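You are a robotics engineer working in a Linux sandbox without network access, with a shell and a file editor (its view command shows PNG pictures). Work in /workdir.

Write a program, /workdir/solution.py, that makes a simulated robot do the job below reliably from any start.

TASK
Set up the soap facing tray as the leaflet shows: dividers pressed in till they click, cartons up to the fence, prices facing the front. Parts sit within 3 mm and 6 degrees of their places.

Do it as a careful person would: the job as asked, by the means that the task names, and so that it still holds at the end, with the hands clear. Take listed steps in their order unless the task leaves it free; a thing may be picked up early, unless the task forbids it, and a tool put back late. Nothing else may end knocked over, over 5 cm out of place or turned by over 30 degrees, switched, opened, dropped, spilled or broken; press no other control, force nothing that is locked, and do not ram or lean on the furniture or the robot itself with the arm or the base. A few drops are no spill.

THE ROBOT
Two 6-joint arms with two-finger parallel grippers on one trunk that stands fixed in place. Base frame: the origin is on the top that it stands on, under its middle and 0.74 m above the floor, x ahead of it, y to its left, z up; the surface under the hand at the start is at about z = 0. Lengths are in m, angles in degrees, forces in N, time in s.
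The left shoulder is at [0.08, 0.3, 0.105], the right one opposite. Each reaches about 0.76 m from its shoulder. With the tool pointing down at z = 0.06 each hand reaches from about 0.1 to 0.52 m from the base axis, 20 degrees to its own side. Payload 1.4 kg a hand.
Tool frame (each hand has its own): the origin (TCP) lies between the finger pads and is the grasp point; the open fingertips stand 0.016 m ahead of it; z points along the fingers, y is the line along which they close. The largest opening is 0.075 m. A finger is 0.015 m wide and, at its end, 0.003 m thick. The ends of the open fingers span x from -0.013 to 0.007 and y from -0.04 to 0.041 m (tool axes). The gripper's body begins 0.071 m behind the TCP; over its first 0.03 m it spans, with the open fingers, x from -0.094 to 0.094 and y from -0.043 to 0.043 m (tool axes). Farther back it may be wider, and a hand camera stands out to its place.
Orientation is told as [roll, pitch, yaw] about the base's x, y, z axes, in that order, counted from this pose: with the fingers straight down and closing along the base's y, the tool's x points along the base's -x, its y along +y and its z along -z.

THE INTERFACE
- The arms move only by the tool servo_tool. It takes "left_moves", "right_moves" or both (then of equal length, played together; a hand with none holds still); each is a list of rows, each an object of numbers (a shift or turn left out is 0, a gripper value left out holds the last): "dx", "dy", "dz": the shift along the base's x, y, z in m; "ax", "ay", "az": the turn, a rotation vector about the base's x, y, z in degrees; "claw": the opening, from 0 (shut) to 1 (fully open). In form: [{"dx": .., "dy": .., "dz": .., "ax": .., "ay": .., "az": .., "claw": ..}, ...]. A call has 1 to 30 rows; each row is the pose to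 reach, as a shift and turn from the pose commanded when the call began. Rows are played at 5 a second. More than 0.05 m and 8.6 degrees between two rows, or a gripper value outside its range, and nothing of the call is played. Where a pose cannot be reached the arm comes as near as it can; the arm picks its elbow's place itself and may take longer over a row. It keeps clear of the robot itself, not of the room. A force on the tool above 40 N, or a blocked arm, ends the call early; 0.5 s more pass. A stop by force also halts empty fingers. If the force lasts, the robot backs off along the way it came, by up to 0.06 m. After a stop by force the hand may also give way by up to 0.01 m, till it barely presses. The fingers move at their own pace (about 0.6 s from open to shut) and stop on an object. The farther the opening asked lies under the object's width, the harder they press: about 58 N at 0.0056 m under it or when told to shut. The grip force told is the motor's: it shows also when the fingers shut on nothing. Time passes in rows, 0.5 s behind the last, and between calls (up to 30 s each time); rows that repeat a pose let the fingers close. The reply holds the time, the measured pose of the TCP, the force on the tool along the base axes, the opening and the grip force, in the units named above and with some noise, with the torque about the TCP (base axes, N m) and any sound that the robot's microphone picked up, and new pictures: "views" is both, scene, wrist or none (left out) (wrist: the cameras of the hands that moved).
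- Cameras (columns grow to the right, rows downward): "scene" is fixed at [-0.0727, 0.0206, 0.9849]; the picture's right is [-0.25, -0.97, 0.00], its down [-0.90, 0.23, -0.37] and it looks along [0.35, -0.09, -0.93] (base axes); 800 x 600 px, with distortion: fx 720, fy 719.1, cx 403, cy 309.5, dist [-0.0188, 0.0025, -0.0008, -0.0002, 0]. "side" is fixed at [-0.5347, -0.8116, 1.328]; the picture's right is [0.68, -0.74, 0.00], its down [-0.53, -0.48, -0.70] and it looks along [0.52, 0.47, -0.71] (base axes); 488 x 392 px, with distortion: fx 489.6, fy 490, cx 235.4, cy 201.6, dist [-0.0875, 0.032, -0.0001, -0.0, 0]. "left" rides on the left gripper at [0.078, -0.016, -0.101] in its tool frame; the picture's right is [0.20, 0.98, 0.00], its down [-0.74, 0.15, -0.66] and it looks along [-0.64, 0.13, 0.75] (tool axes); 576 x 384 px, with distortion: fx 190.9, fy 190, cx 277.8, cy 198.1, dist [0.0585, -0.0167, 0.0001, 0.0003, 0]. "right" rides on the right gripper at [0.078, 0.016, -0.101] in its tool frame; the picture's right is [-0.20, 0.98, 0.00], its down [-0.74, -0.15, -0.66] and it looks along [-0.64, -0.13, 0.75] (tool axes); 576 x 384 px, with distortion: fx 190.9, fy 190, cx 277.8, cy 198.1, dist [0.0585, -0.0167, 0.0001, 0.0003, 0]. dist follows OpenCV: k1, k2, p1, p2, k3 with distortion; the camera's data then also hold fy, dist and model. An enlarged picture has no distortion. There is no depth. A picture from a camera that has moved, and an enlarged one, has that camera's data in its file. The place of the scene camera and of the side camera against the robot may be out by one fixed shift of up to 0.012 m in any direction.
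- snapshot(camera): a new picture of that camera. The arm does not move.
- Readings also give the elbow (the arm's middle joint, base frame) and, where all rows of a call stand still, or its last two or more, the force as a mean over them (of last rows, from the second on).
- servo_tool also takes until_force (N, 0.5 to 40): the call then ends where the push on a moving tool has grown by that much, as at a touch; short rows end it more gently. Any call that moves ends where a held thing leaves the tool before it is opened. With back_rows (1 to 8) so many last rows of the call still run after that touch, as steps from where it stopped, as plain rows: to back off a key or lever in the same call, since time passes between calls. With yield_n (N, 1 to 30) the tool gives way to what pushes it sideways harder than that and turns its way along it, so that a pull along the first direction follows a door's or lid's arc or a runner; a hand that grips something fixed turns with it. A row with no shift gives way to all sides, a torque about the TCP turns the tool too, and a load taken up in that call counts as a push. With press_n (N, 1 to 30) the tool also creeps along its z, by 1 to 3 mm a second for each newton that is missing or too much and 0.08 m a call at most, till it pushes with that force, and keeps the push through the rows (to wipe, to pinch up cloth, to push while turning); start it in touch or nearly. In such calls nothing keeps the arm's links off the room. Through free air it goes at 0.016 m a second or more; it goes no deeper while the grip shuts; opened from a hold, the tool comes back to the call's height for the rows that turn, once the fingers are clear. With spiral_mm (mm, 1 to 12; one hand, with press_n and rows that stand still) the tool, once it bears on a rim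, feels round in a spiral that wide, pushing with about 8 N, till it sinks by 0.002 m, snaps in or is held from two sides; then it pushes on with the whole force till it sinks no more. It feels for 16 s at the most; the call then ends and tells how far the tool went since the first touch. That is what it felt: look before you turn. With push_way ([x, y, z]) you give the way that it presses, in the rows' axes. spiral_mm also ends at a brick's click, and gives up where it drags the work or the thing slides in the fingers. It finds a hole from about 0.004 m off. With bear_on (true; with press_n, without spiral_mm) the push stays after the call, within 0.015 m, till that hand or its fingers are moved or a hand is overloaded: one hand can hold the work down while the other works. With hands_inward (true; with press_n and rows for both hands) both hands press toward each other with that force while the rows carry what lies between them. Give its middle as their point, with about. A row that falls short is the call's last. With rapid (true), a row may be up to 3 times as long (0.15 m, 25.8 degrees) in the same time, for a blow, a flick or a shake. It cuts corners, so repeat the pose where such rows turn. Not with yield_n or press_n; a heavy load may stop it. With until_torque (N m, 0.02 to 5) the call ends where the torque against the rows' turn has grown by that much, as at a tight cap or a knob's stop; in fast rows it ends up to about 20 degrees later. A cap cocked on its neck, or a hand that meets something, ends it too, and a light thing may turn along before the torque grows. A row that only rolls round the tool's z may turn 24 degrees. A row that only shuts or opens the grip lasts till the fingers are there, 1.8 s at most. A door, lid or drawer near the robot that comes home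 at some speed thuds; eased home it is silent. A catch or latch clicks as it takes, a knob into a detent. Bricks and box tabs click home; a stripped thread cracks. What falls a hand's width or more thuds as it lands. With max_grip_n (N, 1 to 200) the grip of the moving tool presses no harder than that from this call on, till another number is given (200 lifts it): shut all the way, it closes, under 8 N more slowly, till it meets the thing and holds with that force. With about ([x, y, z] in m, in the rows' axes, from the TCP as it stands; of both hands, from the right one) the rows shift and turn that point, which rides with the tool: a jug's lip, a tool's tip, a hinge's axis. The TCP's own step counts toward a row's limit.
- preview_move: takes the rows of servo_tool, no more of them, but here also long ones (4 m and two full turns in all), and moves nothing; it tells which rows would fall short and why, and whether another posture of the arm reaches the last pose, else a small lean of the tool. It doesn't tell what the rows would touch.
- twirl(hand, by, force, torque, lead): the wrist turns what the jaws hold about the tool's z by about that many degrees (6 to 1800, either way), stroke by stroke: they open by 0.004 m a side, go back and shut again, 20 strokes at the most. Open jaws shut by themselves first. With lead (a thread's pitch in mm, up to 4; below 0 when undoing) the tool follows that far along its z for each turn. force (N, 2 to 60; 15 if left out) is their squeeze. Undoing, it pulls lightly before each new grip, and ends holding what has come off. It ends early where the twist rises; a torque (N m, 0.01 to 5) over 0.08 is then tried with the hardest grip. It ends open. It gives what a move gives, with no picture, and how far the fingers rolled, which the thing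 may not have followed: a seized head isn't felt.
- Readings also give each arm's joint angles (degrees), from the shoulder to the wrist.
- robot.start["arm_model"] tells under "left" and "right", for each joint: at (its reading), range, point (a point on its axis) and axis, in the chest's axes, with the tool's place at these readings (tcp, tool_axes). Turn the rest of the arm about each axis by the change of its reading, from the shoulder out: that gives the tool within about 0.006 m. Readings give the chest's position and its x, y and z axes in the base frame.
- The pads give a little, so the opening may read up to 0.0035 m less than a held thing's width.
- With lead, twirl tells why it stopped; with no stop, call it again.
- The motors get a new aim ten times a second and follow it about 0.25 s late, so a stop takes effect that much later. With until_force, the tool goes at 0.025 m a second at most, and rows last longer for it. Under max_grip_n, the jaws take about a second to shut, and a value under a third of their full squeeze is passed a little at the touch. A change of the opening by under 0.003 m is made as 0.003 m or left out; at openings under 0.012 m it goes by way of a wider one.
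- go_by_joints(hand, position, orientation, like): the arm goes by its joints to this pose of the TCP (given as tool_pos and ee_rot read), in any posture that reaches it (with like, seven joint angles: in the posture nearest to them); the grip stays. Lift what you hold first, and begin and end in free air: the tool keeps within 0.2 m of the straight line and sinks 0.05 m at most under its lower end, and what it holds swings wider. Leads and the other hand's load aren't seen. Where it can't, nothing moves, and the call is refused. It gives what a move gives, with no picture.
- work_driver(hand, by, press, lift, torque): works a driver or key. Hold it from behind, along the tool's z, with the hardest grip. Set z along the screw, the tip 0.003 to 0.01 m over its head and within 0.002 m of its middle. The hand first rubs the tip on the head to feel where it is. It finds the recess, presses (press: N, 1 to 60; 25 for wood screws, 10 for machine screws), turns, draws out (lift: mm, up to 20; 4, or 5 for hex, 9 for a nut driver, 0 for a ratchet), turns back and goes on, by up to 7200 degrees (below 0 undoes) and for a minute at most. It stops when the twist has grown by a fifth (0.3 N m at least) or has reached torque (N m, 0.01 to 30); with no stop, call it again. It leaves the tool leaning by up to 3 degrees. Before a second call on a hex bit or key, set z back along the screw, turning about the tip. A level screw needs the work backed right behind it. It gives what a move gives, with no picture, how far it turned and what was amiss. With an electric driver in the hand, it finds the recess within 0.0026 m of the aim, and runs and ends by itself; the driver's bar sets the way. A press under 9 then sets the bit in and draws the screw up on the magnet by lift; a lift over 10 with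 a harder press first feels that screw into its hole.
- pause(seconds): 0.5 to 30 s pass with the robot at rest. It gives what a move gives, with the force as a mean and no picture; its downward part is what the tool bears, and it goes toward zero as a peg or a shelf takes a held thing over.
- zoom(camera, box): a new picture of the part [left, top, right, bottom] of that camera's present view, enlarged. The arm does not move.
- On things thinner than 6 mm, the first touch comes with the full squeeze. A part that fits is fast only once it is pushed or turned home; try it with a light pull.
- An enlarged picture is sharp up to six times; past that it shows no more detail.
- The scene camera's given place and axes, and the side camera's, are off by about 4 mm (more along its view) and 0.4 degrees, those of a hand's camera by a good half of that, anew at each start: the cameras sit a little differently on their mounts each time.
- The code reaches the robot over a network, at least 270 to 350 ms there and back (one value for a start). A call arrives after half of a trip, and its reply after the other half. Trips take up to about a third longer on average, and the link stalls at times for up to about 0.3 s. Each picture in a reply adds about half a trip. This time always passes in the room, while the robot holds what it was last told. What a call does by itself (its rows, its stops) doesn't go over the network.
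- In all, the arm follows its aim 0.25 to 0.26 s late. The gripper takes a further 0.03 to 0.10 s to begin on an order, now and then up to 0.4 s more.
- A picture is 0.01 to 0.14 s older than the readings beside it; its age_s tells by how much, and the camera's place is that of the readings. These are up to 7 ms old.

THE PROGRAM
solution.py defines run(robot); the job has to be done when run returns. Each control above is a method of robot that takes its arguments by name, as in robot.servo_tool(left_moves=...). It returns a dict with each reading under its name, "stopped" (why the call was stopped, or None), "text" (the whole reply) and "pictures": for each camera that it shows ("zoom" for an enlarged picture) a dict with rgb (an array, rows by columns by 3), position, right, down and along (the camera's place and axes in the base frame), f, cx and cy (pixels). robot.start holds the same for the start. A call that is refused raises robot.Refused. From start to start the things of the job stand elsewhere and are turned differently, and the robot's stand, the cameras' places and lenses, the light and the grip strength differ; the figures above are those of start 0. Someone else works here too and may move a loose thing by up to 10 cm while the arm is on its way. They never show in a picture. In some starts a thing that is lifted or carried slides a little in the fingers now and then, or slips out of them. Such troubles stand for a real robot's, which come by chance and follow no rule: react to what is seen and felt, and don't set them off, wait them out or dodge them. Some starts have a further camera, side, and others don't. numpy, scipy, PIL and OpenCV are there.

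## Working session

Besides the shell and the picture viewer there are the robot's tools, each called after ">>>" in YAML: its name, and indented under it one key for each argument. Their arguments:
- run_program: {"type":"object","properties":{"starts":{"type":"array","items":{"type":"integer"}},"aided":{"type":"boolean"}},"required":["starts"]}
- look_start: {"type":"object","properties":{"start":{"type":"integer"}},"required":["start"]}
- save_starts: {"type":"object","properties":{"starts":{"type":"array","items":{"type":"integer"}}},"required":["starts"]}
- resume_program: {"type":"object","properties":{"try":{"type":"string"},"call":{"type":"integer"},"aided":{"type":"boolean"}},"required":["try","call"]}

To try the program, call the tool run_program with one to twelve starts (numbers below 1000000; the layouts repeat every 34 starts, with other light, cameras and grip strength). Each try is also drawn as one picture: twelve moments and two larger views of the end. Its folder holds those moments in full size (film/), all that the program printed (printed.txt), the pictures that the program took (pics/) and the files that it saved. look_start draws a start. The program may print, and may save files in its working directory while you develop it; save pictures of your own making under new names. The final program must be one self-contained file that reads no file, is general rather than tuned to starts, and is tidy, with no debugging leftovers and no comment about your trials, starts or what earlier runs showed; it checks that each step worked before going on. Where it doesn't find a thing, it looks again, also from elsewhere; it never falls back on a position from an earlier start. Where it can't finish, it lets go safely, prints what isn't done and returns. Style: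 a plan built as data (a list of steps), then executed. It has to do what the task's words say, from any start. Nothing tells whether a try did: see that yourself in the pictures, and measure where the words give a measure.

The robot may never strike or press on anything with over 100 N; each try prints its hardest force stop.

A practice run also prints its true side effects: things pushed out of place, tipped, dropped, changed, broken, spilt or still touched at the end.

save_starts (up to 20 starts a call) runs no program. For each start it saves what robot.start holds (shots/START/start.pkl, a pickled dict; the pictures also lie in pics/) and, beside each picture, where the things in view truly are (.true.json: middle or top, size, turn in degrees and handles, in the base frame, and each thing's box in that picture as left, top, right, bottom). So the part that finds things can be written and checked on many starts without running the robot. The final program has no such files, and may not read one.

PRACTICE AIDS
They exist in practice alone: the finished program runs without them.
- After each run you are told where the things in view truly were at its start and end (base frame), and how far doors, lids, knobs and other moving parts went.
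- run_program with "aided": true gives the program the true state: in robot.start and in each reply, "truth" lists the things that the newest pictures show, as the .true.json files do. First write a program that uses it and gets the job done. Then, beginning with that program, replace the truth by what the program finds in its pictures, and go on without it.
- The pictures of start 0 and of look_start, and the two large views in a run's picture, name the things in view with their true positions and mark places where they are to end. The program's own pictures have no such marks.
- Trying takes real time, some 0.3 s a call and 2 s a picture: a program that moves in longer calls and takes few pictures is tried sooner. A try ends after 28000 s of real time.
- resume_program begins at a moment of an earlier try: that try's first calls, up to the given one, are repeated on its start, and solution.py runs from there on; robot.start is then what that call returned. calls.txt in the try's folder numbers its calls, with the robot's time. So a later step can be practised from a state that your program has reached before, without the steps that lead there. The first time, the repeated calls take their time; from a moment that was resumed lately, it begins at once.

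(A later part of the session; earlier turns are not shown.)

```bash
cd /workdir && cat src/a_geom.py src/b_models.py src/c_fit.py
```

```text
from collections import Counter, namedtuple
from functools import cached_property, lru_cache
from itertools import combinations, product

import cv2
import numpy as np
from scipy.spatial import ConvexHull
from scipy.spatial.transform import Rotation

MM = 1e-3
DEG = np.pi / 180
X, Y, Z = np.eye(3)


# ---------------------------------------------------------------- frames

def unit(v):
    return v / np.maximum(np.linalg.norm(v, axis=-1, keepdims=True), 1e-12)


def cross(a, b):
    return a[..., [1, 2, 0]] * b[..., [2, 0, 1]] - a[..., [2, 0, 1]] * b[..., [1, 2, 0]]


def rot(v):
    return cv2.Rodrigues(np.asarray(v, float))[0]


def rotvec(R):
    return Rotation.from_matrix(R).as_rotvec()


def frame(R=None, p=(0, 0, 0)):
    T = np.eye(4)
    T[:3, 3] = p
    if R is not None:
        T[:3, :3] = R
    return T


def shift(x, y, z):
    return frame(None, (x, y, z))


def turn(axis, angle):
    return frame(rot(axis * angle))


def inv(T):
    return frame(T[:3, :3].T, -T[:3, :3].T @ T[:3, 3])


def apply(T, P):
    return np.asarray(P) @ T[:3, :3].T + T[:3, 3]


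def moved(T, d):
    """T shifted by d[:3] and turned about its own origin by d[3:], in the outer axes."""
    d = np.asarray(d, float)
    return frame(rot(d[3:]) @ T[:3, :3] if len(d) > 3 else T[:3, :3], T[:3, 3] + d[:3])


def lifted(T, heights):
    """Poses raised by each of the heights, which become the last axis before the matrix."""
    return T[..., None, :, :] + np.multiply.outer(heights, shift(0, 0, 1) - np.eye(4))


def gap(A, B):
    """The shift and turn that take A to B."""
    return np.r_[B[:3, 3] - A[:3, 3], rotvec(B[:3, :3] @ A[:3, :3].T)]


def heading(v):
    return np.arctan2(v[1], v[0])


def wrap(a):
    return (a + np.pi) % (2 * np.pi) - np.pi


def norm(v):
    return float(np.linalg.norm(v))


def tone(rgb):
    """Brightness and two chroma values, on a log scale: steps in them hardly depend on the light."""
    return np.log(np.asarray(rgb, np.float32) + 18) @ np.array(
        [[0.33, 1.1, 0.55], [0.34, -1.1, 0.55], [0.33, 0.0, -1.1]], np.float32)


# ---------------------------------------------------------------- shapes

class Solid:
    """A convex piece of a thing, from its corners in mm."""

    def __init__(self, corners, paint, sharp=True):
        corners = np.asarray(corners, float) * MM
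        hull = ConvexHull(corners)
        planes = []
        for e in hull.equations:
            if not any(np.abs(e - p).max() < 1e-6 for p in planes):
                planes.append(e)
        self.planes = np.array(planes)
        self.corners = corners[hull.vertices]
        self.paint = paint
        self.sharp = sharp
        on = np.abs(self.corners @ self.planes[:, :3].T + self.planes[:, 3]) < 1e-7
        self.edges = [(i, j) for i in range(len(on)) for j in range(i) if (on[i] & on[j]).sum() >= 2]


def box(x0, x1, y0, y1, z0, z1, paint, sharp=True):
    return Solid([(x, y, z) for x in (x0, x1) for y in (y0, y1) for z in (z0, z1)], paint, sharp)


def prism(profile, axis, lo, hi, paint):
    return Solid([np.insert(np.array(p, float), axis, t) for p in profile for t in (lo, hi)], paint)


class Shape:
    """A thing as a union of convex pieces, with points strung along their edges."""

    def __init__(self, solids, spacing=1.5 * MM):
        self.solids = solids
        self.corners = np.vstack([s.corners for s in solids])
        self.lo, self.hi = self.corners.min(0), self.corners.max(0)
        self.middle = np.mean([s.corners.mean(0) for s in solids if s.paint != "unknown"] or [self.lo], 0)
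        points, ways = [], []
        for s in solids:
            for i, j in s.edges:
                a, b = s.corners[i], s.corners[j]
                n = int(norm(b - a) / spacing)
                if s.sharp and n:
                    points.append(a + (np.arange(n)[:, None] + 0.5) / n * (b - a))
                    ways.append(np.tile(unit(b - a), (n, 1)))
        self.points = np.vstack(points) if points else np.zeros((0, 3))
        self.ways = np.vstack(ways) if points else np.zeros((0, 3))
        self.lines = np.repeat(np.arange(len(points)), [len(p) for p in points])


class Thing:
    """A shape somewhere, with the doubt about its place. It is `astray` if it may lie any way up, or lean."""

    def __init__(self, name, pose, shape=None):
        self.name, self.pose, self.shape, self.doubt = name, pose, shape or SHAPES[name], 1.6 * MM
        self.astray = False

    @property
    def place(self):
        return self.pose[:3, 3]

    @property
    def kind(self):
        return self.name.split()[-1]

    @property
    def corners(self):
        return apply(self.pose, self.shape.corners)


def corners_of(things):
    return np.vstack([t.corners for t in things])

# ---------------------------------------------------------------- the kit (mm)

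# Each paint's tone against the table's: on a level face, and on an upright one.
PAINTS = {
    "table": ((0, 0, 0), (0, 0, 0)), "unknown": ((0, 0, 0), (0, 0, 0)), "finger": ((-1.3, -0.05, -0.2), (-1.3, -0.05, -0.2)),
    "plate": ((-0.01, -0.11, -0.26), (-0.6, -0.07, -0.17)), "black": ((-0.32, -0.1, -0.25), (-1.35, -0.09, -0.25)),
    "wood": ((-0.02, 0.1, 0.13), (-0.75, 0.22, 0.43)), "red": ((-0.06, 0.54, 0.15), (-1.0, 0.86, 0.5)),
    "blue": ((-0.12, -0.45, -0.79), (-0.77, -0.43, -0.91)), "white": ((0.41, -0.04, -0.15), (-0.05, 0.0, -0.04)),
    "pink": ((0.31, 0.13, -0.13), (-0.23, 0.31, 0.03)), "green": ((0.18, -0.27, -0.06), (-0.35, -0.26, 0.16)),
    "sheet": ((0, -0.06, -0.2), (0, -0.06, -0.2)),
    "yellow": ((0.25, 0.01, 0.22), (-0.32, 0.12, 0.76)), "label": ((0.41, -0.05, -0.16), (0.0, 0.0, -0.04))}
PAINT_NUMBER = {name: k for k, name in enumerate(PAINTS)}
PAINT_TONE = np.array(list(PAINTS.values()))

LANES = {"pink": -70, "green": 0, "yellow": 70}
SOCKETS = (-105, -35, 35, 105)
FENCE_Y = -49.4
SIDES = (-1, 1)


def rounded(half, z0, z1, r):
    """The outline of a plate with round upper corners."""
    arc = np.linspace(0, np.pi / 2, 5)
    return [(s * (half - r + r * np.cos(t)), z1 - r + r * np.sin(t)) for s in SIDES for t in arc] + [(-half, z0), (half, z0)]


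def cheek(middle, side, top):
    """The section of one wall of a slot, with its lead-in."""
    return [(middle + side * a, z) for a, z in ((2.4, 10), (2.4, top - 2.4), (3.85, top), (6.4, top), (6.4, 10))]


def tray_shape():
    solids = [box(-124.6, 124.6, -61.7, 67.1, 0, 10, "plate"), box(-122.9, 122.9, -67.2, -61.7, 1, 9.6, "red"),
              box(-111.85, 111.85, 51.05, 60.3, 10, 24.1, "black")]
    solids += [box(x + s * 13.75, x + s * 20.65, -43.4, 51.05, 10, 14.05, "black") for x in LANES.values() for s in SIDES]
    for x in SOCKETS:
        solids += [prism(cheek(x, s, 24.1), 1, *span, "black") for s in SIDES for span in ((32.75, 51.05), (-43.9, -27.4))]
        solids.append(box(x - 6.4, x + 6.4, -46.4, -44.2, 10, 22.05, "black"))
    for s in SIDES:
        solids += [prism(cheek(FENCE_Y, t, 31.9), 0, s * 112.45, s * 120.55, "black") for t in SIDES]
        end_wall = [(s * x, z) for x, z in ((120.55, 10), (120.55, 29.4), (122, 31.9), (124.6, 31.9), (124.6, 10))]
        solids.append(prism(end_wall, 1, FENCE_Y - 6.4, FENCE_Y + 6.4, "black"))
        solids.append(box(s * 112.45, s * 120.55, FENCE_Y - 2.4, FENCE_Y + 2.4, 10, 15, "black"))
    return Shape(solids)


def ticket_shape(paint):
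    legs = [prism([(s * y, z) for y, z in ((2.4, 0), (5.2, 0), (5.2, -15.25), (3.9, -15.25), (2.4, -12.5))], 0, -24, 24, paint)
            for s in SIDES]
    return Shape([box(-24, 24, -5.2, 5.2, 0, 15.25, paint), box(-20, 20, -5.4, -5.2, -9.5, 9.5, "label")] + legs)


def carton_shape(paint):
    """A box with a white band and a wave on its broad faces, and a bar code low on its narrow ones."""
    def band(z0, z1, ink):
        return box(-24.9, 24.9, -15.05, 15.05, z0, z1, ink, ink != "unknown")

    return Shape([box(-25, 25, -15, 15, -36, 36, paint), band(-10, 14.4, "label"), band(-21.6, -19, "label"), band(-19, -14, "unknown"),
                  box(-25.05, 25.05, -12.8, 12.8, -21, -17.3, "label"), box(-25.05, 25.05, -14, 14, -34.5, -21, "unknown", False)])


def leaflet_shape():
    """The leaning sheet on its foot, with the coloured blocks of its lowest drawings."""
    def patch(x0, x1, h0, h1, paint, proud):
        return prism([(h * 0.44 + d, h * 0.9) for h in (h0, h1) for d in (-proud, 2)], 0, x0, x1, paint)

    solids = [prism([(0, 0), (130, 266), (210, 0)], 0, -218, 218, "unknown"), patch(47, 166, 56, 73, "black", 0.5)]
    for k, paint in enumerate(("red", "green", "yellow")):
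        solids.append(patch(62 + 33 * k, 84 + 33 * k, 22, 52, paint, 0.5))
        solids.append(patch(-142 + 30 * k, -120 + 30 * k, 50 - 8 * k, 72 - 8 * k, paint, 0.5))
    return Shape(solids)


RACK_SLOTS = (-60, -20, 20, 60)
SHEETS = [Shape([prism([(0, 0), (130, 266), (131, 266), (1, 0)], 0, -218, 218, paint)]) for paint in ("white", "sheet", "plate")]
SHAPES = {
    "tray": tray_shape(), "leaflet": leaflet_shape(),
    "rack": Shape([box(-80, 80, -55, 55, 0, 10, "wood")]
                  + [box(x + s * 3, x + s * 9.5, -43, 43, 10, 24, "wood") for x in RACK_SLOTS for s in SIDES]),
    "stand": Shape([box(-70, 70, -20, 20, 0, 10, "wood")] + [box(-58, 58, s * 3.5, s * 9.8, 10, 18, "wood") for s in SIDES]),
    "rail": Shape([box(-114.6, 114.6, -19.9, 19.9, 0, 10, "wood"), box(-110, 110, -2, 2, 10, 30, "wood")]),
    "divider": Shape([prism(rounded(46, -23, 23, 14), 0, -2, 2, "white")]),
    "fence": Shape([box(-120, 120, -2, 2, -12.5, 12.5, "red")]),
    "sled": Shape([box(-13, 13, -57, 57, -27, -24, "blue"), box(-13, 13, -57, -54, -24, -16.7, "blue"),
                   box(-13, 13, 52, 57, -24, -19.3, "blue"), prism(rounded(21, -19.3, 27, 7), 1, 52, 57, "blue")]),
    **{f"{paint} ticket": ticket_shape(paint) for paint in LANES},
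    **{f"{paint} carton": carton_shape(paint) for paint in LANES}}


def finger_solids(side, opening, bulk):
    """Three slabs, from the tip up. With bulk 1 they enclose the finger, with 0 they follow its outline."""
    levels = ((16, 5.5, -6, 0, 2.85, 3), (-8, 6.3, -24.7 - 5 * bulk, 0.05, 6.2, 7.5),
              (-32, 8, -45.7 - 8 * bulk, 2.3, 14, 17), (-50, 8, -73 - 22 * bulk, 3, 21.6, 32))
    rings = [[(x, side * (opening / 2 / MM + y), z) for x, outer in ((front, 1), (back, 0.8 + 0.2 * bulk))
              for y in (inner, inner + outer * ((thick if bulk else thin) - inner))]
             for z, front, back, inner, thin, thick in levels]
    return [Solid(rings[k] + rings[k + 1], "finger") for k in range(3)]


def body_solids(camera_y, opening):
    """The gripper's body, its wrist, and the camera on its stalk."""
    wide = max(50, opening / 2 / MM + 33)
    ring = [(-46 + 44 * np.cos(t), 44 * np.sin(t)) for t in np.arange(8) * np.pi / 4]
    stalk = [(x, y + s * 11, z + t * 13) for x, y, z in ((-20, 0, -128), (70, camera_y, -113)) for s in SIDES for t in SIDES]
    return [box(-95, 7, -wide, wide, -90, -52, "unknown", False), prism(ring, 2, -215, -90, "unknown"),
            box(62, 95, camera_y - 17, camera_y + 17, -124, -88, "unknown"), Solid(stalk, "unknown")]


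@lru_cache(maxsize=None)
def hand_shape(sign, opening_mm):
    opening = opening_mm * MM
    return Shape([s for side in SIDES for s in finger_solids(side, opening, 1)] + body_solids(-16 * sign, opening))

# ---------------------------------------------------------------- pictures

class View:
    """A picture without distortion, in log colours, with its camera's pose."""

    def __init__(self, picture):
        rgb = picture["rgb"]
        self.f, self.c = float(picture["f"]), np.array([picture["cx"], picture["cy"]], float)
        if "dist" in picture:
            lens = np.array([[self.f, 0, self.c[0]], [0, picture["fy"], self.c[1]], [0, 0, 1]])
            plain = np.array([[self.f, 0, self.c[0]], [0, self.f, self.c[1]], [0, 0, 1]])
            maps = cv2.initUndistortRectifyMap(lens, np.array(picture["dist"], float), None, plain,
                                               rgb.shape[1::-1], cv2.CV_32FC1)
            rgb = cv2.remap(rgb, *maps, cv2.INTER_CUBIC, borderMode=cv2.BORDER_REPLICATE)
        self.rgb = rgb
        self.size = np.array(rgb.shape[1::-1])
        self.soft = cv2.GaussianBlur(rgb.astype(np.float32), (0, 0), 0.7)
        axes = np.array([picture["right"], picture["down"], picture["along"]], float).T
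        u, _, vt = np.linalg.svd(axes)
        self.given = frame(u @ vt, picture["position"])
        self.pose = self.given

    def from_above(self):
        """What the camera would show of this view if it looked straight down."""
        above = View({"rgb": np.zeros((720, 720, 3), np.uint8), "f": 170, "cx": 360, "cy": 360,
                      "right": -Y, "down": -X, "along": -Z, "position": self.pose[:3, 3]})
        uv, ahead = self.project(self.pose[:3, 3] + above.rays(np.indices((720, 720))[::-1].transpose(1, 2, 0)))
        above.soft = np.maximum(self.colours(uv), 1) * (self.inside(uv) & (ahead > 0))[..., None]
        above.rgb = above.soft.astype(np.uint8)
        return above

    def project(self, P):
        C = (np.asarray(P) - self.pose[:3, 3]) @ self.pose[:3, :3]
        return self.f * C[..., :2] / np.maximum(C[..., 2:], 1e-3) + self.c, C[..., 2]

    def rays(self, uv):
        xy = (uv - self.c) / self.f
        return np.concatenate([xy, np.ones_like(xy[..., :1])], -1) @ self.pose[:3, :3].T

    def at_height(self, uv, z):
        d = self.rays(np.asarray(uv, float))
        return self.pose[:3, 3] + d * (z - self.pose[2, 3]) / d[..., 2:]

    def inside(self, uv, margin=2):
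        return ((uv > margin) & (uv < self.size - 1 - margin)).all(-1)

    def colours(self, uv):
        flat = uv.reshape(-1, 2).astype(np.float32)
        flat = np.resize(flat, (len(flat) // 1024 + 1, 1024, 2))
        out = cv2.remap(self.soft, flat, None, cv2.INTER_LINEAR, borderMode=cv2.BORDER_REPLICATE)
        return out.reshape(-1, 3)[:uv.size // 2].reshape(uv.shape[:-1] + (3,))


class Camera:
    """Takes pictures and enlarged parts of them. `locate` tells the camera's true pose, given a picture or none."""

    def __init__(self, call, name, picture, locate):
        self.call, self.name, self.locate = call, name, locate
        self.whole, self.bend, self.kept = View(picture), picture["dist"][:2] if "dist" in picture else (0, 0), []

    def view(self, picture):
        view = View(picture)
        view.pose = self.locate(view)
        return view

    def shot(self):
        self.kept = []
        return self.view(self.call("snapshot", camera=self.name)["pictures"][self.name])

    def close_up(self, points, most=3.5, anew=False):
        """An enlarged picture that shows the points, as far as the camera does. Earlier ones serve until the next shot."""
        whole = self.whole
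        whole.pose = self.locate(None)
        uv, ahead = whole.project(points)
        r2 = np.minimum((((uv - whole.c) / whole.f) ** 2).sum(1, keepdims=True), 3)
        uv = np.clip(whole.c + (uv - whole.c) * (1 + self.bend[0] * r2 + self.bend[1] * r2 ** 2), 0, whole.size - 1)
        lo, hi = uv.min(0), uv.max(0)
        size = np.rint(whole.size * np.clip(((hi - lo + 30) / whole.size).max(), 1 / most, 1))
        self.kept = [] if anew else self.kept
        for corner, span, view in self.kept:
            if span[0] < 1.3 * size[0] and (corner <= np.maximum(lo - 10, 0)).all() and (corner + span >= np.minimum(hi + 10, whole.size)).all():
                view.pose = whole.pose
                return view
        corner = np.clip(np.rint((lo + hi - size) / 2), 0, whole.size - size)
        reply = self.call("zoom", camera=self.name, box=[int(v) for v in (*corner, *(corner + size))])
        self.kept.append((corner, size, self.view(reply["pictures"]["zoom"])))
        return self.kept[-1][2]


def cast(view, things, uv):
    """For each pixel: the depth, the thing's number, the paint and the normal of what is seen there."""
    eye, d = view.pose[:3, 3], view.rays(uv)
    depth = np.where(d[:, 2] < -1e-6, -eye[2] / np.minimum(d[:, 2], -1e-6), 9.0)
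    owner, paint = np.full(len(uv), -1), np.zeros(len(uv), int)
    normal = np.tile(Z, (len(uv), 1))
    order = np.argsort(uv[:, 0])
    us, vs = uv[order, 0], uv[order, 1]
    for k, thing in enumerate(things):
        R = thing.pose[:3, :3]
        local_eye = (eye - thing.pose[:3, 3]) @ R
        spots, ahead = view.project(apply(thing.pose, thing.shape.corners))
        first = 0
        for s in thing.shape.solids:
            part = slice(first, first + len(s.corners))
            first = part.stop
            if ahead[part].max() < 0.005:
                continue
            lo, hi = spots[part].min(0), spots[part].max(0)
            a, b = np.searchsorted(us, (lo[0], hi[0]))
            idx = order[a:b][(vs[a:b] >= lo[1]) & (vs[a:b] <= hi[1])]
            if not len(idx):
                continue
            normals = s.planes[:, :3] @ R.T
            rate = d[idx] @ normals.T
            t = -(s.planes[:, :3] @ local_eye + s.planes[:, 3]) / np.where(np.abs(rate) < 1e-9, 1e-9, rate)
            enter = np.where(rate < 0, t, -9.0)
            near, far = enter.max(1), np.where(rate >= 0, t, 9.0).min(1)
            hit = (near < far) & (near > 0) & (near < depth[idx])
            idx = idx[hit]
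            depth[idx], owner[idx], paint[idx] = near[hit], k, PAINT_NUMBER[s.paint]
            normal[idx] = normals[enter[hit].argmax(1)]
    return depth, owner, paint, normal


def expected_tone(paint, normal):
    level = np.clip(normal[:, 2:], 0, 1)
    return PAINT_TONE[paint, 0] * level + PAINT_TONE[paint, 1] * (1 - level)


class Edges:
    """The points on the things' edges that should show in a view, and the colour step across each.

    In a hand's shadow, the step at a fold may go either way."""

    def __init__(self, view, things, chosen, pitch=4.0):
        P, W, who, line = [np.zeros((0, 3))], [np.zeros((0, 3))], [np.zeros(0, int)], [np.zeros(0, int)]
        for k, thing in enumerate(things):
            if thing in chosen:
                P.append(apply(thing.pose, thing.shape.points))
                W.append(thing.shape.ways @ thing.pose[:3, :3].T)
                who.append(np.full(len(P[-1]), k))
                line.append(thing.shape.lines + 10000 * k)
        P, W, who, line = np.vstack(P), np.vstack(W), np.concatenate(who), np.concatenate(line)
        uv, z = view.project(P)
        along = view.project(P + 1.5 * MM * W)[0] - uv
        length = np.linalg.norm(along, axis=1)
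        keep = view.inside(uv, 3) & (z > 0.02) & (np.arange(len(P)) * 0.618034 % 1 < length / pitch)
        P, uv, z, who, line, along = P[keep], uv[keep], z[keep], who[keep], line[keep], unit(along[keep])
        n = along[:, ::-1] * (1, -1)
        both = [v.reshape((2, len(P)) + v.shape[1:]) for v in cast(view, things, np.vstack([uv + 0.4 * n, uv - 0.4 * n]))]
        depth, owner, paint, normal = both
        near = np.abs(depth - z) < 4 * z / view.f
        step = expected_tone(paint[0], normal[0]) - expected_tone(paint[1], normal[1])
        same = paint[0] == paint[1]
        shaded = ~same & (normal[..., 2] < 0.7).any(0)
        step[shaded, 0] /= 1 + 2 * np.linalg.norm(step[shaded, 1:], axis=1)
        keep = ((owner == who) & near).any(0) & (depth > z - 6 * z / view.f).all(0)
        keep &= (np.linalg.norm(step, axis=1) > 0.14) & (paint != PAINT_NUMBER["unknown"]).all(0)
        self.view, self.P, self.uv, self.z, self.n, self.who = view, P[keep], uv[keep], z[keep], n[keep], who[keep]
        self.size = np.linalg.norm(step[keep], axis=1)
        self.step = unit(step[keep]).astype(np.float32)
        self.trust = np.where(same[keep], 0.5, 1.0)
        self.either = same[keep] & np.any([np.linalg.norm(self.P - t.place, axis=1) < 0.06 for t in things if t.name == "hand"], 0)
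        self.first = np.diff(line[keep], prepend=-1) > 0

    def pull(self):
        """How many pixels each point moves across its edge, per metre that it moves in space."""
        v = self.view
        g = np.c_[self.n * v.f, -(self.n * (self.uv - v.c)).sum(1)] / self.z[:, None]
        return g @ v.pose[:3, :3].T

    def profile(self, reach):
        """How well the picture shows the expected step at each whole pixel across the edge. Highlights are paler."""
        offsets = np.arange(-reach - 1, reach + 2)
        spots = self.uv[:, None] + offsets[:, None] * self.n[:, None]
        along = self.n[:, None, ::-1] * (1.2, -1.2)
        rgb = (self.view.colours(spots) + self.view.colours(spots + along) + self.view.colours(spots - along)) / 3
        t = tone(rgb)
        change = t[:, 2:] - t[:, :-2]
        vivid = np.clip((252 - np.maximum(rgb[:, 2:], rgb[:, :-2]).max(2, keepdims=True)) / 35, 0.3, 1)
        match = (change * unit(self.step[:, None] * vivid ** np.float32((0, 1, 1)))).sum(2)
        match = np.maximum(match, -match * self.either[:, None])
        match *= (match / np.maximum(np.linalg.norm(change, axis=2), 1e-6)) ** 2
        match *= self.view.inside(spots[:, 1:-1], 1)
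        return match, np.linalg.norm(rgb[:, 2:] - rgb[:, :-2], axis=2)


class Freedom:
    """Lets things or views move together: the spreads (or covariance) of three shifts and three turns in a frame."""

    def __init__(self, members, where, spread):
        self.members, self.where = list(members), where
        spread = np.asarray(spread, float)
        self.spread = np.linalg.cholesky(spread + 1e-13 * np.eye(6)) if spread.ndim == 2 else np.diag(spread + 1e-7)
        self.value = np.zeros(6)

    @property
    def change(self):
        return self.spread @ self.value

    def motion(self):
        return self.where @ frame(rot(self.change[3:]), self.change[:3]) @ inv(self.where)

    def columns(self, edges, things):
        sign = np.array([t in self.members for t in things], float)[edges.who] - (edges.view in self.members)
        g, R = edges.pull() * sign[:, None], self.where[:3, :3]
        return np.c_[g @ R, cross(edges.P - apply(self.where, self.change[:3]), g) @ R] @ self.spread


class Fit:
    """Moves the freedoms (inner ones first) until the chosen things' edges lie on those in the views."""

    def __init__(self, views, things, chosen, freedoms, tries=0, pitch=4.0, reach=None):
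        self.views, self.things, self.chosen, self.freedoms = views, things, chosen, freedoms
        self.before = {member: member.pose for f in freedoms for member in f.members}
        self.rng = np.random.default_rng(0)
        self.found, self.count, self.score, self.cover = {}, {}, 0.0, np.eye(6 * len(freedoms))
        if not self.expect(pitch * 1.5):
            return
        reach = reach or int(np.clip(2.6 * np.percentile(np.linalg.norm(self.J, axis=1), 85) + 1, 4, 45))
        self.measure(reach)
        self.settle(self.search(tries, reach))
        for last, r in enumerate((min(reach, 5), 3)):
            if not self.expect(pitch):
                return
            self.measure(r)
            self.settle(self.value, widths=(1.2, 0.8) if last else (2.0, 1.3, 1.0))
        self.judge()

    @property
    def value(self):
        return np.concatenate([f.value for f in self.freedoms])

    def expect(self, pitch):
        """Lists the edge points that should show; tells whether there are enough."""
        self.edges = [e for e in (Edges(v, self.things, self.chosen, pitch) for v in self.views) if len(e.P)]
        if sum(len(e.P) for e in self.edges) < 8:
            return False
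        self.J = np.vstack([np.hstack([f.columns(e, self.things) for f in self.freedoms]) for e in self.edges])
        return True

    def measure(self, reach):
        """Finds the likeliest steps within so many pixels of each edge point."""
        profiles = [e.profile(reach + 1) for e in self.edges]
        match, slope = (np.vstack(v) for v in zip(*profiles))
        self.trust = np.concatenate([e.trust for e in self.edges])
        self.who = np.concatenate([e.who for e in self.edges])
        self.firsts = np.flatnonzero(np.concatenate([e.first for e in self.edges]))
        self.firmness = np.concatenate([1 / (0.3 ** 2 + (0.15 * MM * e.view.f / e.z[e.first]) ** 2) for e in self.edges])
        size = np.concatenate([e.size for e in self.edges])
        mid = match[:, 1:-1]
        peak = (mid >= match[:, :-2]) & (mid > match[:, 2:])
        strength = mid / np.minimum(0.04 + 0.12 * size, 0.2)[:, None]
        self.weight = np.where(peak, strength ** 3 / (1 + strength ** 3), 0) * (0.5 + 0.5 * mid / (mid.max(1, keepdims=True) + 1e-6))
        slope = np.where((slope[:, 1:-1] > slope[:, :-2] * 0.7) & (slope[:, 1:-1] > slope[:, 2:] * 0.7), 1, 0)[..., None] * np.stack(
            [slope[:, :-2], slope[:, 1:-1], slope[:, 2:]], -1)
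        bend = np.maximum(2 * slope[..., 1] - slope[..., 0] - slope[..., 2], 1e-6)
        self.spot = np.arange(-reach, reach + 1) + np.clip(0.5 * (slope[..., 2] - slope[..., 0]) / bend, -0.9, 0.9)
        best = np.argsort(-self.weight, axis=1)[:, :max(3, reach // 3)]
        self.peaks = np.take_along_axis(self.spot, best, 1), np.take_along_axis(self.weight, best, 1)

    def improve(self, value, start, width):
        """One step towards the edges that lie within about `width` pixels; gives the new value and its score.

        The points of one edge share an error, so a long edge counts for little more than a short one."""
        spot, weight = self.peaks
        off = spot - (self.J @ (value - start))[:, None]
        near = weight * np.exp(-0.5 * (off / width) ** 2)
        total = near.sum(1)
        gain = self.trust * total / (total + 0.15) / (1.2 * width) ** 2
        rows = np.c_[self.J, (near * off).sum(1) / (total + 1e-9)]
        sums = np.add.reduceat(rows * gain[:, None], self.firsts)
        normal = rows.T @ (rows * gain[:, None]) - sums.T @ (sums / (self.firmness + np.add.reduceat(gain, self.firsts))[:, None])
        self.cover = normal[:-1, :-1] + np.eye(len(value))
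        step = np.linalg.solve(self.cover, normal[:-1, -1] - value)
        self.near = near.max(1)
        return value + step, float(self.trust @ self.near) - 1.0 * float(value @ value)

    def search(self, tries, reach):
        """Starts from several places within the spreads, and keeps the one that ends best."""
        start = self.value
        seeds = [start]
        if tries:
            draws = self.rng.normal(size=(60 * tries, len(start)))
            rows = self.rng.permutation(len(self.J))[:300]
            blur = max(1.5, reach / 7)
            spot, weight = (v[rows] for v in self.peaks)
            grid = np.arange(-reach, reach + 1)
            table = (weight[..., None] * np.exp(-0.5 * ((spot[..., None] - grid) / blur) ** 2)).max(1)
            table = np.pad(table * self.trust[rows, None], ((0, 0), (1, 1)))
            cells = np.clip(np.rint(draws @ self.J[rows].T).astype(int) + reach + 1, 0, 2 * reach + 2)
            seeds += list(start + draws[np.argsort(-table[np.arange(len(rows)), cells].sum(1))[:tries]])
        results = []
        for k, value in enumerate(seeds):
            width = reach / 2.5 if k == 0 else max(2.5, reach / 5)
            while width > 1.3:
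                value, score = self.improve(value, start, width)
                width *= 0.8
            for _ in range(2):
                value, score = self.improve(value, start, 1.3)
            results.append((score, k, value))
        if tries:
            value = start
            for width in (2.0, 1.6, 1.3, 1.3):
                value, score = self.improve(value, start, width)
            results.append((score, -1, value))
        return max(results, key=lambda r: r[0])[2]

    def settle(self, value, widths=(1.3,)):
        start = self.value
        for width in widths:
            for _ in range(2):
                value, self.score = self.improve(value, start, width)
        self.undo()
        for k, f in enumerate(self.freedoms):
            f.value = value[6 * k:6 * k + 6]
            for member in f.members:
                member.pose = f.motion() @ member.pose

    def undo(self):
        for member, pose in self.before.items():
            member.pose = pose

    def judge(self):
        for k in set(self.who):
            mine = self.who == k
            self.count[self.things[k]] = int(mine.sum())
            self.found[self.things[k]] = float(np.average(self.near[mine] > 0.2, weights=self.trust[mine]))

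    def share(self, *things):
        """The share of the things' expected edge points that were found."""
        count = sum(self.count.get(t, 0) for t in things)
        return sum(self.found[t] * self.count[t] for t in things if t in self.count) / count if count >= 12 else 0.0

    def doubt(self, freedom):
        """The covariance that is left of a freedom's shifts and turns."""
        k = 6 * self.freedoms.index(freedom)
        return freedom.spread @ np.linalg.inv(self.cover)[k:k + 6, k:k + 6] @ freedom.spread.T
```

```bash
cd /workdir && cat src/d_kin.py src/e_find.py
```

```text
# ---------------------------------------------------------------- arm geometry

TOOL_DOWN = np.diag([-1.0, 1.0, -1.0])


def signed_angle(a, b, axis):
    return np.arctan2(cross(a, b) @ axis, b @ a - (a @ axis) * (b @ axis))


def turns(axis, angles):
    """Rotation matrices about one axis."""
    K, angles = cross(np.eye(3), axis), np.asarray(angles)[..., None, None]
    return np.eye(3) + np.sin(angles) * K + (1 - np.cos(angles)) * (K @ K)


class Chain:
    """An arm's joints: a turntable, three parallel pitch joints, and a wrist of two crossing joints."""

    def __init__(self, start, side):
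        model = start["arm_model"][side]
        chest = frame(np.array(start["chest axes"], float).T, start["chest position"])
        self.used = [k for k, (lo, hi) in enumerate(model["range"]) if hi > lo]
        self.at = np.array(model["at"])[self.used] * DEG
        self.lo, self.hi = np.array(model["range"])[self.used].T * DEG
        self.points = apply(chest, np.array(model["point"])[self.used])
        self.axes = unit(np.array(model["axis"])[self.used] @ chest[:3, :3].T)
        u, _, vt = np.linalg.svd(np.array(model["tool_axes"], float).T)
        self.tool = chest @ frame(u @ vt, model["tcp"])
        self.ahead = unit(cross(self.axes[1], Z))
        wrist = self.points[5] + self.axes[5] * ((self.points[4] - self.points[5]) @ self.axes[5])
        self.wrist = apply(inv(self.tool), wrist)
        self.flat = [complex((p - self.points[0]) @ self.ahead, p[2]) for p in (*self.points[1:4], wrist)]
        straight = self.at[2] + np.angle((self.flat[2] - self.flat[1]) / (self.flat[1] - self.flat[0]))
        self.least, self.most = self.lo.copy(), self.hi.copy()
        self.least[2], self.least[4], self.most[4] = straight + 10 * DEG, 15 * DEG, 165 * DEG

    def forward(self, q):
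        """The tool's pose, and a point and the axis of each joint; for one posture or many."""
        q = np.asarray(q)
        R, p, points, axes = np.broadcast_to(np.eye(3), q.shape[:-1] + (3, 3)), np.zeros(q.shape[:-1] + (3,)), [], []
        for k, (point, axis) in enumerate(zip(self.points, self.axes)):
            points.append(R @ point + p)
            axes.append(R @ axis)
            R = R @ turns(axis, q[..., k] - self.at[k])
            p = points[-1] - R @ point
        T = np.zeros(q.shape[:-1] + (4, 4))
        T[..., :3, :3], T[..., :3, 3], T[..., 3, 3] = R, p, 1
        return T @ self.tool, np.stack(points, -2), np.stack(axes, -2)

    def pose(self, q):
        return self.forward(q)[0]

    def jacobian(self, q):
        T, points, axes = self.forward(q)
        return np.c_[cross(axes, T[:3, 3] - points), axes].T

    def solve(self, T):
        """The joint angles for tool poses, with the elbow up. Out of reach, the arm is straight."""
        wrist = T[..., :3, :3] @ self.wrist + T[..., :3, 3] - self.points[0] * (1, 1, 0)
        swing = wrap(np.arctan2(wrist[..., 1], wrist[..., 0]) - heading(self.ahead))
        R = turns(Z, -swing) @ T[..., :3, :3]
        side, z0 = self.axes[1], self.tool[:3, 2]
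        pitch = signed_angle(z0, R[..., 2], side)
        shoulder, elbow, knuckle, centre = self.flat
        reach = np.hypot(wrist[..., 0], wrist[..., 1]) + 1j * wrist[..., 2] + (knuckle - centre) * np.exp(-1j * pitch) - shoulder
        a, b, d = abs(elbow - shoulder), abs(knuckle - elbow), np.abs(reach)
        upper = a * reach / d * np.exp(1j * np.arccos(np.clip((a * a + d * d - b * b) / (2 * a * d), -1, 1)))
        first, second = -np.angle(upper / (elbow - shoulder)), -np.angle((reach - upper) / (knuckle - elbow))
        R = turns(side, -pitch) @ R
        lean = signed_angle(z0, R[..., 2], self.axes[4])
        roll = signed_angle(self.tool[:3, 0], (turns(self.axes[4], -lean) @ R)[..., 0], self.axes[5])
        q = self.at + np.stack([swing * self.axes[0, 2], first, second - first, pitch - second, lean, roll], -1)
        middle = (self.lo + self.hi) / 2
        return middle + wrap(q - middle)

    def margin(self, q):
        """How far the nearest joint is from the end of its useful range."""
        return np.minimum(q - self.least, self.most - q).min(-1)


def link_solid(a, b, radius):
    """An eight-sided bar from a to b."""
    along = unit(b - a)
    side = unit(cross(along, Z + 0.01 * X))
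    ring = [radius * (np.cos(t) * side + np.sin(t) * cross(along, side)) for t in np.arange(8) * np.pi / 4]
    return Solid([(p + r) / MM for p in (a - 0.7 * radius * along, b + 0.7 * radius * along) for r in ring], "unknown", False)


def arm_shape(chain, q):
    """The arm's links, from its foot to its wrist, in the base frame."""
    _, points, _ = chain.forward(q)
    bends = [points[0] * (1, 1, 0), *points[1:4]]
    return Shape([link_solid(a, b, r) for a, b, r in zip(bends, bends[1:], (0.06, 0.055, 0.055))])

# ---------------------------------------------------------------- finding things by their colours

# Tones relative to the table's: paint, mean, spread.
SWATCHES = [
    ("table", (0, 0, 0), (0.15, 0.025, 0.045)), ("table", (-0.55, 0.02, 0.04), (0.3, 0.035, 0.07)),
    ("plate", (-0.1, -0.11, -0.26), (0.25, 0.04, 0.06)), ("plate", (-1.1, -0.1, -0.26), (0.5, 0.05, 0.08)),
    ("wood", (-0.05, 0.11, 0.16), (0.22, 0.035, 0.07)), ("wood", (-0.9, 0.23, 0.42), (0.35, 0.06, 0.13)),
    ("red", (-0.1, 0.42, 0.08), (0.25, 0.12, 0.1)), ("red", (-1.0, 0.8, 0.5), (0.35, 0.25, 0.2)),
    ("blue", (-0.3, -0.47, -0.85), (0.3, 0.12, 0.2)), ("blue", (-1.0, -0.42, -1.0), (0.35, 0.12, 0.22)),
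    ("white", (0.36, -0.04, -0.13), (0.12, 0.03, 0.06)),
    ("pink", (0.29, 0.14, -0.13), (0.14, 0.05, 0.05)), ("pink", (-0.3, 0.25, 0.0), (0.3, 0.08, 0.08)),
    ("green", (0.12, -0.3, -0.05), (0.18, 0.08, 0.06)), ("green", (-0.45, -0.25, 0.1), (0.3, 0.1, 0.1)),
    ("yellow", (0.3, -0.01, 0.12), (0.1, 0.025, 0.06)),
    ("yellow", (0.2, 0.02, 0.36), (0.15, 0.03, 0.14)), ("yellow", (-0.35, 0.08, 0.58), (0.3, 0.05, 0.2))]
CONFUSED = {"white": ("label",), "red": ("pink",), "pink": ("red", "label"), "yellow": ("wood", "label"), "green": ("label",)}
WORK_AREA = np.array([[0.03, -0.66], [0.72, 0.66]])


def pixel_grid(lo, hi, step):
    return np.mgrid[lo[0]:hi[0]:step, lo[1]:hi[1]:step].reshape(2, -1).T.astype(float)


def outline(view, thing, grow=0):
    """A mask of the pixels that the thing covers."""
    mask = np.zeros(view.size[::-1], np.uint8)
    for solid in thing.shape.solids:
        uv, ahead = view.project(apply(thing.pose, solid.corners))
        if ahead.min() > 0.01:
            cv2.fillConvexPoly(mask, cv2.convexHull(np.rint(uv * 16).astype(np.int32)), 1, cv2.LINE_8, 4)
    return cv2.dilate(mask, np.ones((2 * grow + 1,) * 2, np.uint8)) > 0


def telling(paint, normal):
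    """Where the colour tells something: white in shade looks like the table."""
    return (paint != PAINT_NUMBER["unknown"]) & (~np.isin(paint, (PAINT_NUMBER["white"], PAINT_NUMBER["label"])) | (normal[:, 2] > 0.7))


class Survey:
    """How much each pixel of a view looks like each paint."""

    def __init__(self, view, known):
        self.view = view
        ground = view.at_height(pixel_grid((0, 0), view.size, 1), 0.02)[:, :2].reshape(*view.size, 2).swapaxes(0, 1)
        self.open = ((ground > WORK_AREA[0]) & (ground < WORK_AREA[1])).all(2) & view.rgb.any(2)
        self.area, self.hidden = self.open.copy(), ~view.rgb.any(2)
        for thing in known:
            self.claim(thing)
        tones = tone(view.soft)
        middle = tones[self.open & (ground[..., 0] < 0.55) & (np.abs(ground[..., 1]) < 0.35 + abs(view.pose[1, 3]))][::7]
        for _ in range(2):
            middle = middle[np.abs(middle - np.median(middle, 0))[:, 1:].max(1) < 0.08]
        tones -= np.median(middle, 0)
        coarse = cv2.resize(tones, None, fx=0.125, fy=0.125, interpolation=cv2.INTER_NEAREST)
        bare = self.classify(coarse)["table"][..., None] ** 2
        blur = 0.045 * view.f / view.pose[2, 3] / 8
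        light = cv2.GaussianBlur(coarse * bare, (0, 0), blur) / (cv2.GaussianBlur(bare, (0, 0), blur)[..., None] + 0.05)
        self.maps = self.classify(tones - cv2.resize(light * np.float32((0.5, 1, 1)), tuple(view.size)))
        m = self.maps
        m.update(black=m["plate"], label=m["white"] + m["plate"], pink=m["pink"] + 0.7 * m["red"],
                 red=m["red"] + 0.6 * m["pink"], wood=m["wood"] + 0.6 * m["red"] + 0.2 * m["yellow"])
        bare = cv2.erode((self.open & (m["table"] > 0.7)).astype(np.uint8), np.ones((9, 9), np.uint8))
        count, patches, sizes, _ = cv2.connectedComponentsWithStats(bare)
        if count > 1:
            wide = np.isin(patches, 1 + np.flatnonzero(sizes[1:, 4] > 0.008 * sizes[1:, 4].max()))
            top = cv2.fillConvexPoly(np.zeros_like(bare), cv2.convexHull(cv2.findNonZero(wide.astype(np.uint8))), 1)
            self.area &= cv2.dilate(top, np.ones((15, 15), np.uint8)) > 0
            self.open &= self.area

    @staticmethod
    def classify(tones):
        likeness = {}
        for paint, mean, spread in SWATCHES:
            miss = cv2.transform(np.square((tones - np.float32(mean)) / np.float32(spread)), np.ones((1, 3), np.float32))
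            likeness[paint] = likeness.get(paint, 0) + 1 / np.square(np.square(1 + miss / 6))
        total = sum(likeness.values()) + np.float32(1e-3)
        return {paint: v / total for paint, v in likeness.items()}

    def claim(self, thing):
        """Takes the pixels of a known thing out of the search."""
        mask = outline(self.view, thing, 1)
        self.open &= ~mask
        self.hidden |= mask

    def evidence(self, blur):
        """For each paint's number, its map with the claimed pixels taken out."""
        stack = np.zeros((len(PAINTS),) + self.open.shape, np.float32)
        for paint, seen in self.maps.items():
            stack[PAINT_NUMBER[paint]] = cv2.GaussianBlur(np.where(self.open, seen, np.float32(0.25) * self.hidden), (0, 0), blur)
        return stack

    def seeds(self, paint, area, most):
        """The middles of the patches of a paint that could be a thing with that area seen from above."""
        size = np.sqrt(area) * self.view.f / self.view.pose[2, 3]
        seen = self.maps[paint] * self.open
        dense = cv2.GaussianBlur(seen, (0, 0), 0.35 * size) - 0.8 * cv2.blur(seen, (int(2.5 * size),) * 2)
        rows, columns = np.nonzero((dense == cv2.dilate(dense, np.ones((int(0.8 * size) | 1,) * 2))) & (dense > 0.03))
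        return np.c_[columns, rows][np.argsort(-dense[rows, columns])[:most]].astype(float)

    def contrast(self, shape, pose, paint, stack, shifts):
        """For each shift in pixels: how much more of its paints there is on the shape than round it. And its area."""
        view = self.view
        corners = cv2.convexHull(view.project(apply(pose, shape.corners))[0].astype(np.float32))[:, 0]
        rim = 0.007 * view.f / view.pose[2, 3]
        step = max(1.0, np.sqrt((cv2.contourArea(corners) + rim * cv2.arcLength(corners, True)) / 450))
        uv = pixel_grid(corners.min(0) - rim, corners.max(0) + rim, step)
        uv += (np.arange(len(uv))[:, None] * (0.618, 0.382) % 1 - 0.5) * step
        outward = unit(np.roll(corners, -1, 0) - corners)[:, ::-1] * (1, -1)
        uv = uv[(uv @ outward.T - (corners * outward).sum(1)).max(1) < rim]
        _, owner, paints, normal = cast(view, [Thing("", pose, shape)], uv)
        inside, ring = (owner == 0) & telling(paints, normal), owner < 0
        if inside.sum() < 5:
            return np.zeros(len(shifts)), 0.0
        weight = inside * np.maximum(np.bincount(paints, inside)[paints], 1) ** -0.3
        weight = weight / weight.sum() - 0.7 * ring / max(ring.sum(), 1)
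        paints[ring] = PAINT_NUMBER[paint]
        u, v = (np.clip(np.rint(uv[:, k]).astype(int) + shifts[:, k, None], 0, view.size[k] - 1) for k in (0, 1))
        return stack[paints, v, u] @ weight, (owner == 0).sum() * step ** 2

    def match(self, shape, paint, rests, seed, stack, turns, stray=None):
        """The pose near a pixel in which the shape stands out best, and its contrast there."""
        view = self.view

        def best_of(seed, reach, poses):
            shifts = pixel_grid((-reach,) * 2, (reach + 0.1,) * 2, max(1.0, reach / 9)).round().astype(int)
            results = []
            for pose in poses:
                middle = apply(pose, shape.middle)
                values, area = self.contrast(shape, moved(pose, view.at_height(seed, middle[2]) - middle), paint, stack, shifts)
                spot = seed + shifts[values.argmax()]
                results.append((values.max() * area ** 0.25, values.max(), spot, moved(pose, view.at_height(spot, middle[2]) - middle)))
            return max(results, key=lambda r: r[0])

        reach = (stray or 0.3 * norm(shape.hi - shape.lo)) * view.f / view.pose[2, 3]
        _, value, spot, pose = best_of(seed, reach, [turn(Z, yaw) @ rest for rest in rests for yaw in turns])
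        if value > 0.1:
            nudges = np.linspace(-0.6, 0.6, 7) * (turns[1] - turns[0])
            _, value, spot, pose = best_of(spot, max(2, reach // 6), [turn(Z, a) @ pose for a in nudges])
        return pose, float(value)

    def unexplained(self, paint, things):
        """Where the paint shows although no known thing has it (above 0), and where the part surely is not (below 0)."""
        v, u = np.nonzero(self.hidden & self.area)
        depth, _, paints, _ = cast(self.view, things, np.c_[u, v].astype(float))
        alike, against = np.zeros(self.open.shape, np.uint8), np.full(self.open.shape, 0.4, np.float32)
        alike[v, u] = np.isin(paints, [PAINT_NUMBER[p] for p in (paint, "unknown", *CONFUSED.get(paint, ()))])
        against[v, u] = np.where(self.view.pose[2, 3] + depth * self.view.rays(np.c_[u, v])[:, 2] > 0.028, 0.15, 0.4)
        known = (cv2.dilate(alike, np.ones((3, 3), np.uint8)) > 0) | ~self.area
        return self.maps[paint] * ~known, against * ~known


class Relief:
    """The height of whatever is known, all over the table."""

    CELL = 0.002

    def __init__(self, things):
        self.corner = WORK_AREA[0] - 0.2
        self.height = np.zeros(np.ceil((WORK_AREA[1] + 0.2 - self.corner) / self.CELL).astype(int), np.float32)
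        for corners in sorted((apply(t.pose, s.corners) for t in things for s in t.shape.solids), key=lambda c: c[:, 2].max()):
            cells = np.rint(16 * (corners[:, :2] - self.corner) / self.CELL).astype(np.int32)[:, ::-1]
            cv2.fillConvexPoly(self.height, cv2.convexHull(np.ascontiguousarray(cells)), float(corners[:, 2].max()), cv2.LINE_8, 4)
        self.height = cv2.erode(self.height, np.ones((2, 2), np.uint8))

    def gaps(self, points):
        """How far each set of points would have to sink to rest."""
        cells = np.clip(np.rint((points[..., :2] - self.corner) / self.CELL).astype(int), 0, np.array(self.height.shape) - 1)
        return np.sort(points[..., 2] - self.height[cells[..., 0], cells[..., 1]], -1)[..., 1]


def silhouette_scores(view, evidence, shape, poses):
    """The evidence that the shape covers at each pose."""
    spots = np.rint(16 * view.project(placed(poses, shape.corners))[0]).astype(np.int32)
    ends = np.cumsum([len(s.corners) for s in shape.solids])
    parts = [slice(end - len(s.corners), end) for s, end in zip(shape.solids, ends) if s.paint not in ("label", "unknown")]
    scores = []
    for uv in spots:
        lo, hi = np.maximum(uv.min(0) // 16, 0), np.maximum(uv.max(0) // 16 + 2, 0)
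        window = evidence[lo[1]:hi[1], lo[0]:hi[0]]
        mask = np.zeros(window.shape, np.uint8)
        for part in parts if window.size else ():
            cv2.fillConvexPoly(mask, cv2.convexHull((uv[part] - 16 * lo).astype(np.int32)), 1, cv2.LINE_8, 4)
        scores.append(window[mask > 0].sum())
    return np.array(scores)


def likely_poses(view, evidence, relief, name, seed, most=8):
    """Poses of a part, any way up and on top of anything, whose outlines cover the evidence round a pixel; the best first."""
    rng, shape, skin_points, eye = np.random.default_rng(0), SHAPES[name], part_skin(name), view.pose[:3, 3]

    def scores_of(turned, middles):
        """Moves each middle along its line of sight until the part rests, then scores the poses."""
        poses = np.tile(np.eye(4), (len(turned), 1, 1))
        poses[:, :3, :3] = turned
        for _ in range(3):
            poses[:, :3, 3] = middles - turned @ shape.middle
            gaps = relief.gaps(placed(poses, skin_points))
            middles = middles - (middles - eye) * (gaps / (middles - eye)[:, 2])[:, None]
        return poses, silhouette_scores(view, evidence, shape, poses) * (1 - np.abs(gaps) / 0.1 - 0.4 * (poses[:, 2, 3] - poses[:, 2, 3].min()))

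    level = [(turn(Z, yaw) @ side)[:3, :3] for side in SIX_SIDES for yaw in np.arange(0, 360, 10) * DEG]
    turned = np.concatenate([level, Rotation.from_quat(rng.normal(size=(1200, 4))).as_matrix()])
    poses, scores = scores_of(turned, np.tile(view.at_height(seed, 0.02), (len(turned), 1)))
    best = np.r_[np.argsort(-scores[:len(level)])[:24], len(level) + np.argsort(-scores[len(level):])[:40]]
    poses, scores = poses[best], scores[best]
    tips = np.r_[np.tile((0, 0, 1), (24, 1)), np.ones((40, 3))]
    for spread in np.repeat((1, 0.7, 0.45, 0.25), 14):
        nudges = Rotation.from_rotvec(rng.normal(size=(len(poses), 3)) * tips * spread * 10 * DEG).as_matrix()
        new, values = scores_of(nudges @ poses[:, :3, :3], placed(poses, shape.middle[None])[:, 0] + rng.normal(size=(len(poses), 3)) * spread * (0.006, 0.006, 0))
        poses, scores = np.where((values > scores)[:, None, None], new, poses), np.maximum(values, scores)
    chosen = []
    for k in np.argsort(-scores * (1.06 - 0.06 * tips[:, 0])):
        alike = (np.abs(np.diag(poses[k, :3, :3].T @ pose[:3, :3])).min() > 0.975 and norm(poses[k, :3, 3] - pose[:3, 3]) < 0.012 for _, pose in chosen)
        if scores[k] > 0.7 * scores.max() and not any(alike):
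            chosen.append((scores[k], poses[k]))
    return chosen[:most]


class Clutter:
    """A map of how tall unknown things on the table may be, from what a view shows that is neither table nor kit."""

    CELL, TALLEST = 0.008, 0.12

    def __init__(self, survey=None):
        self.corner = WORK_AREA[0] - 0.1
        self.height = np.zeros(np.ceil((WORK_AREA[1] + 0.1 - self.corner) / self.CELL).astype(int))
        if survey:
            view = survey.view
            odd = cv2.morphologyEx(((survey.maps["table"] < 0.15) & ~survey.hidden).astype(np.uint8), cv2.MORPH_OPEN, np.ones((7, 7), np.uint8))
            odd = cv2.morphologyEx(odd, cv2.MORPH_CLOSE, np.ones((9, 9), np.uint8))
            cells = np.indices(self.height.shape).transpose(1, 2, 0) * self.CELL + self.corner
            standing = np.ones(self.height.shape, bool)
            for z in np.arange(0.005, self.TALLEST, 0.01):
                uv = view.project(np.dstack([cells, np.full(self.height.shape, z)]))[0]
                u, v = np.clip(np.rint(uv).astype(int), 0, view.size - 1).transpose(2, 0, 1)
                standing &= (odd[v, u] > 0) & view.inside(uv)
                self.height += 0.01 * standing
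        self.away = cv2.distanceTransform((self.height == 0).astype(np.uint8), cv2.DIST_L2, 3).clip(0, 100) * self.CELL
        self.height = cv2.dilate(self.height, np.ones((3, 3)))

    def cells(self, points):
        cells = np.clip(np.rint((points[..., :2] - self.corner) / self.CELL).astype(int), 0, np.array(self.height.shape) - 1)
        return cells[..., 0], cells[..., 1]

    def distance(self, points):
        return self.away[self.cells(points)]

    def price(self, points):
        """What it costs to put each set of points where something may be."""
        height = self.height[self.cells(points)]
        return np.minimum(60 * ((height - points[..., 2]) * (height > 0)).max(-1, initial=0), 3)
```

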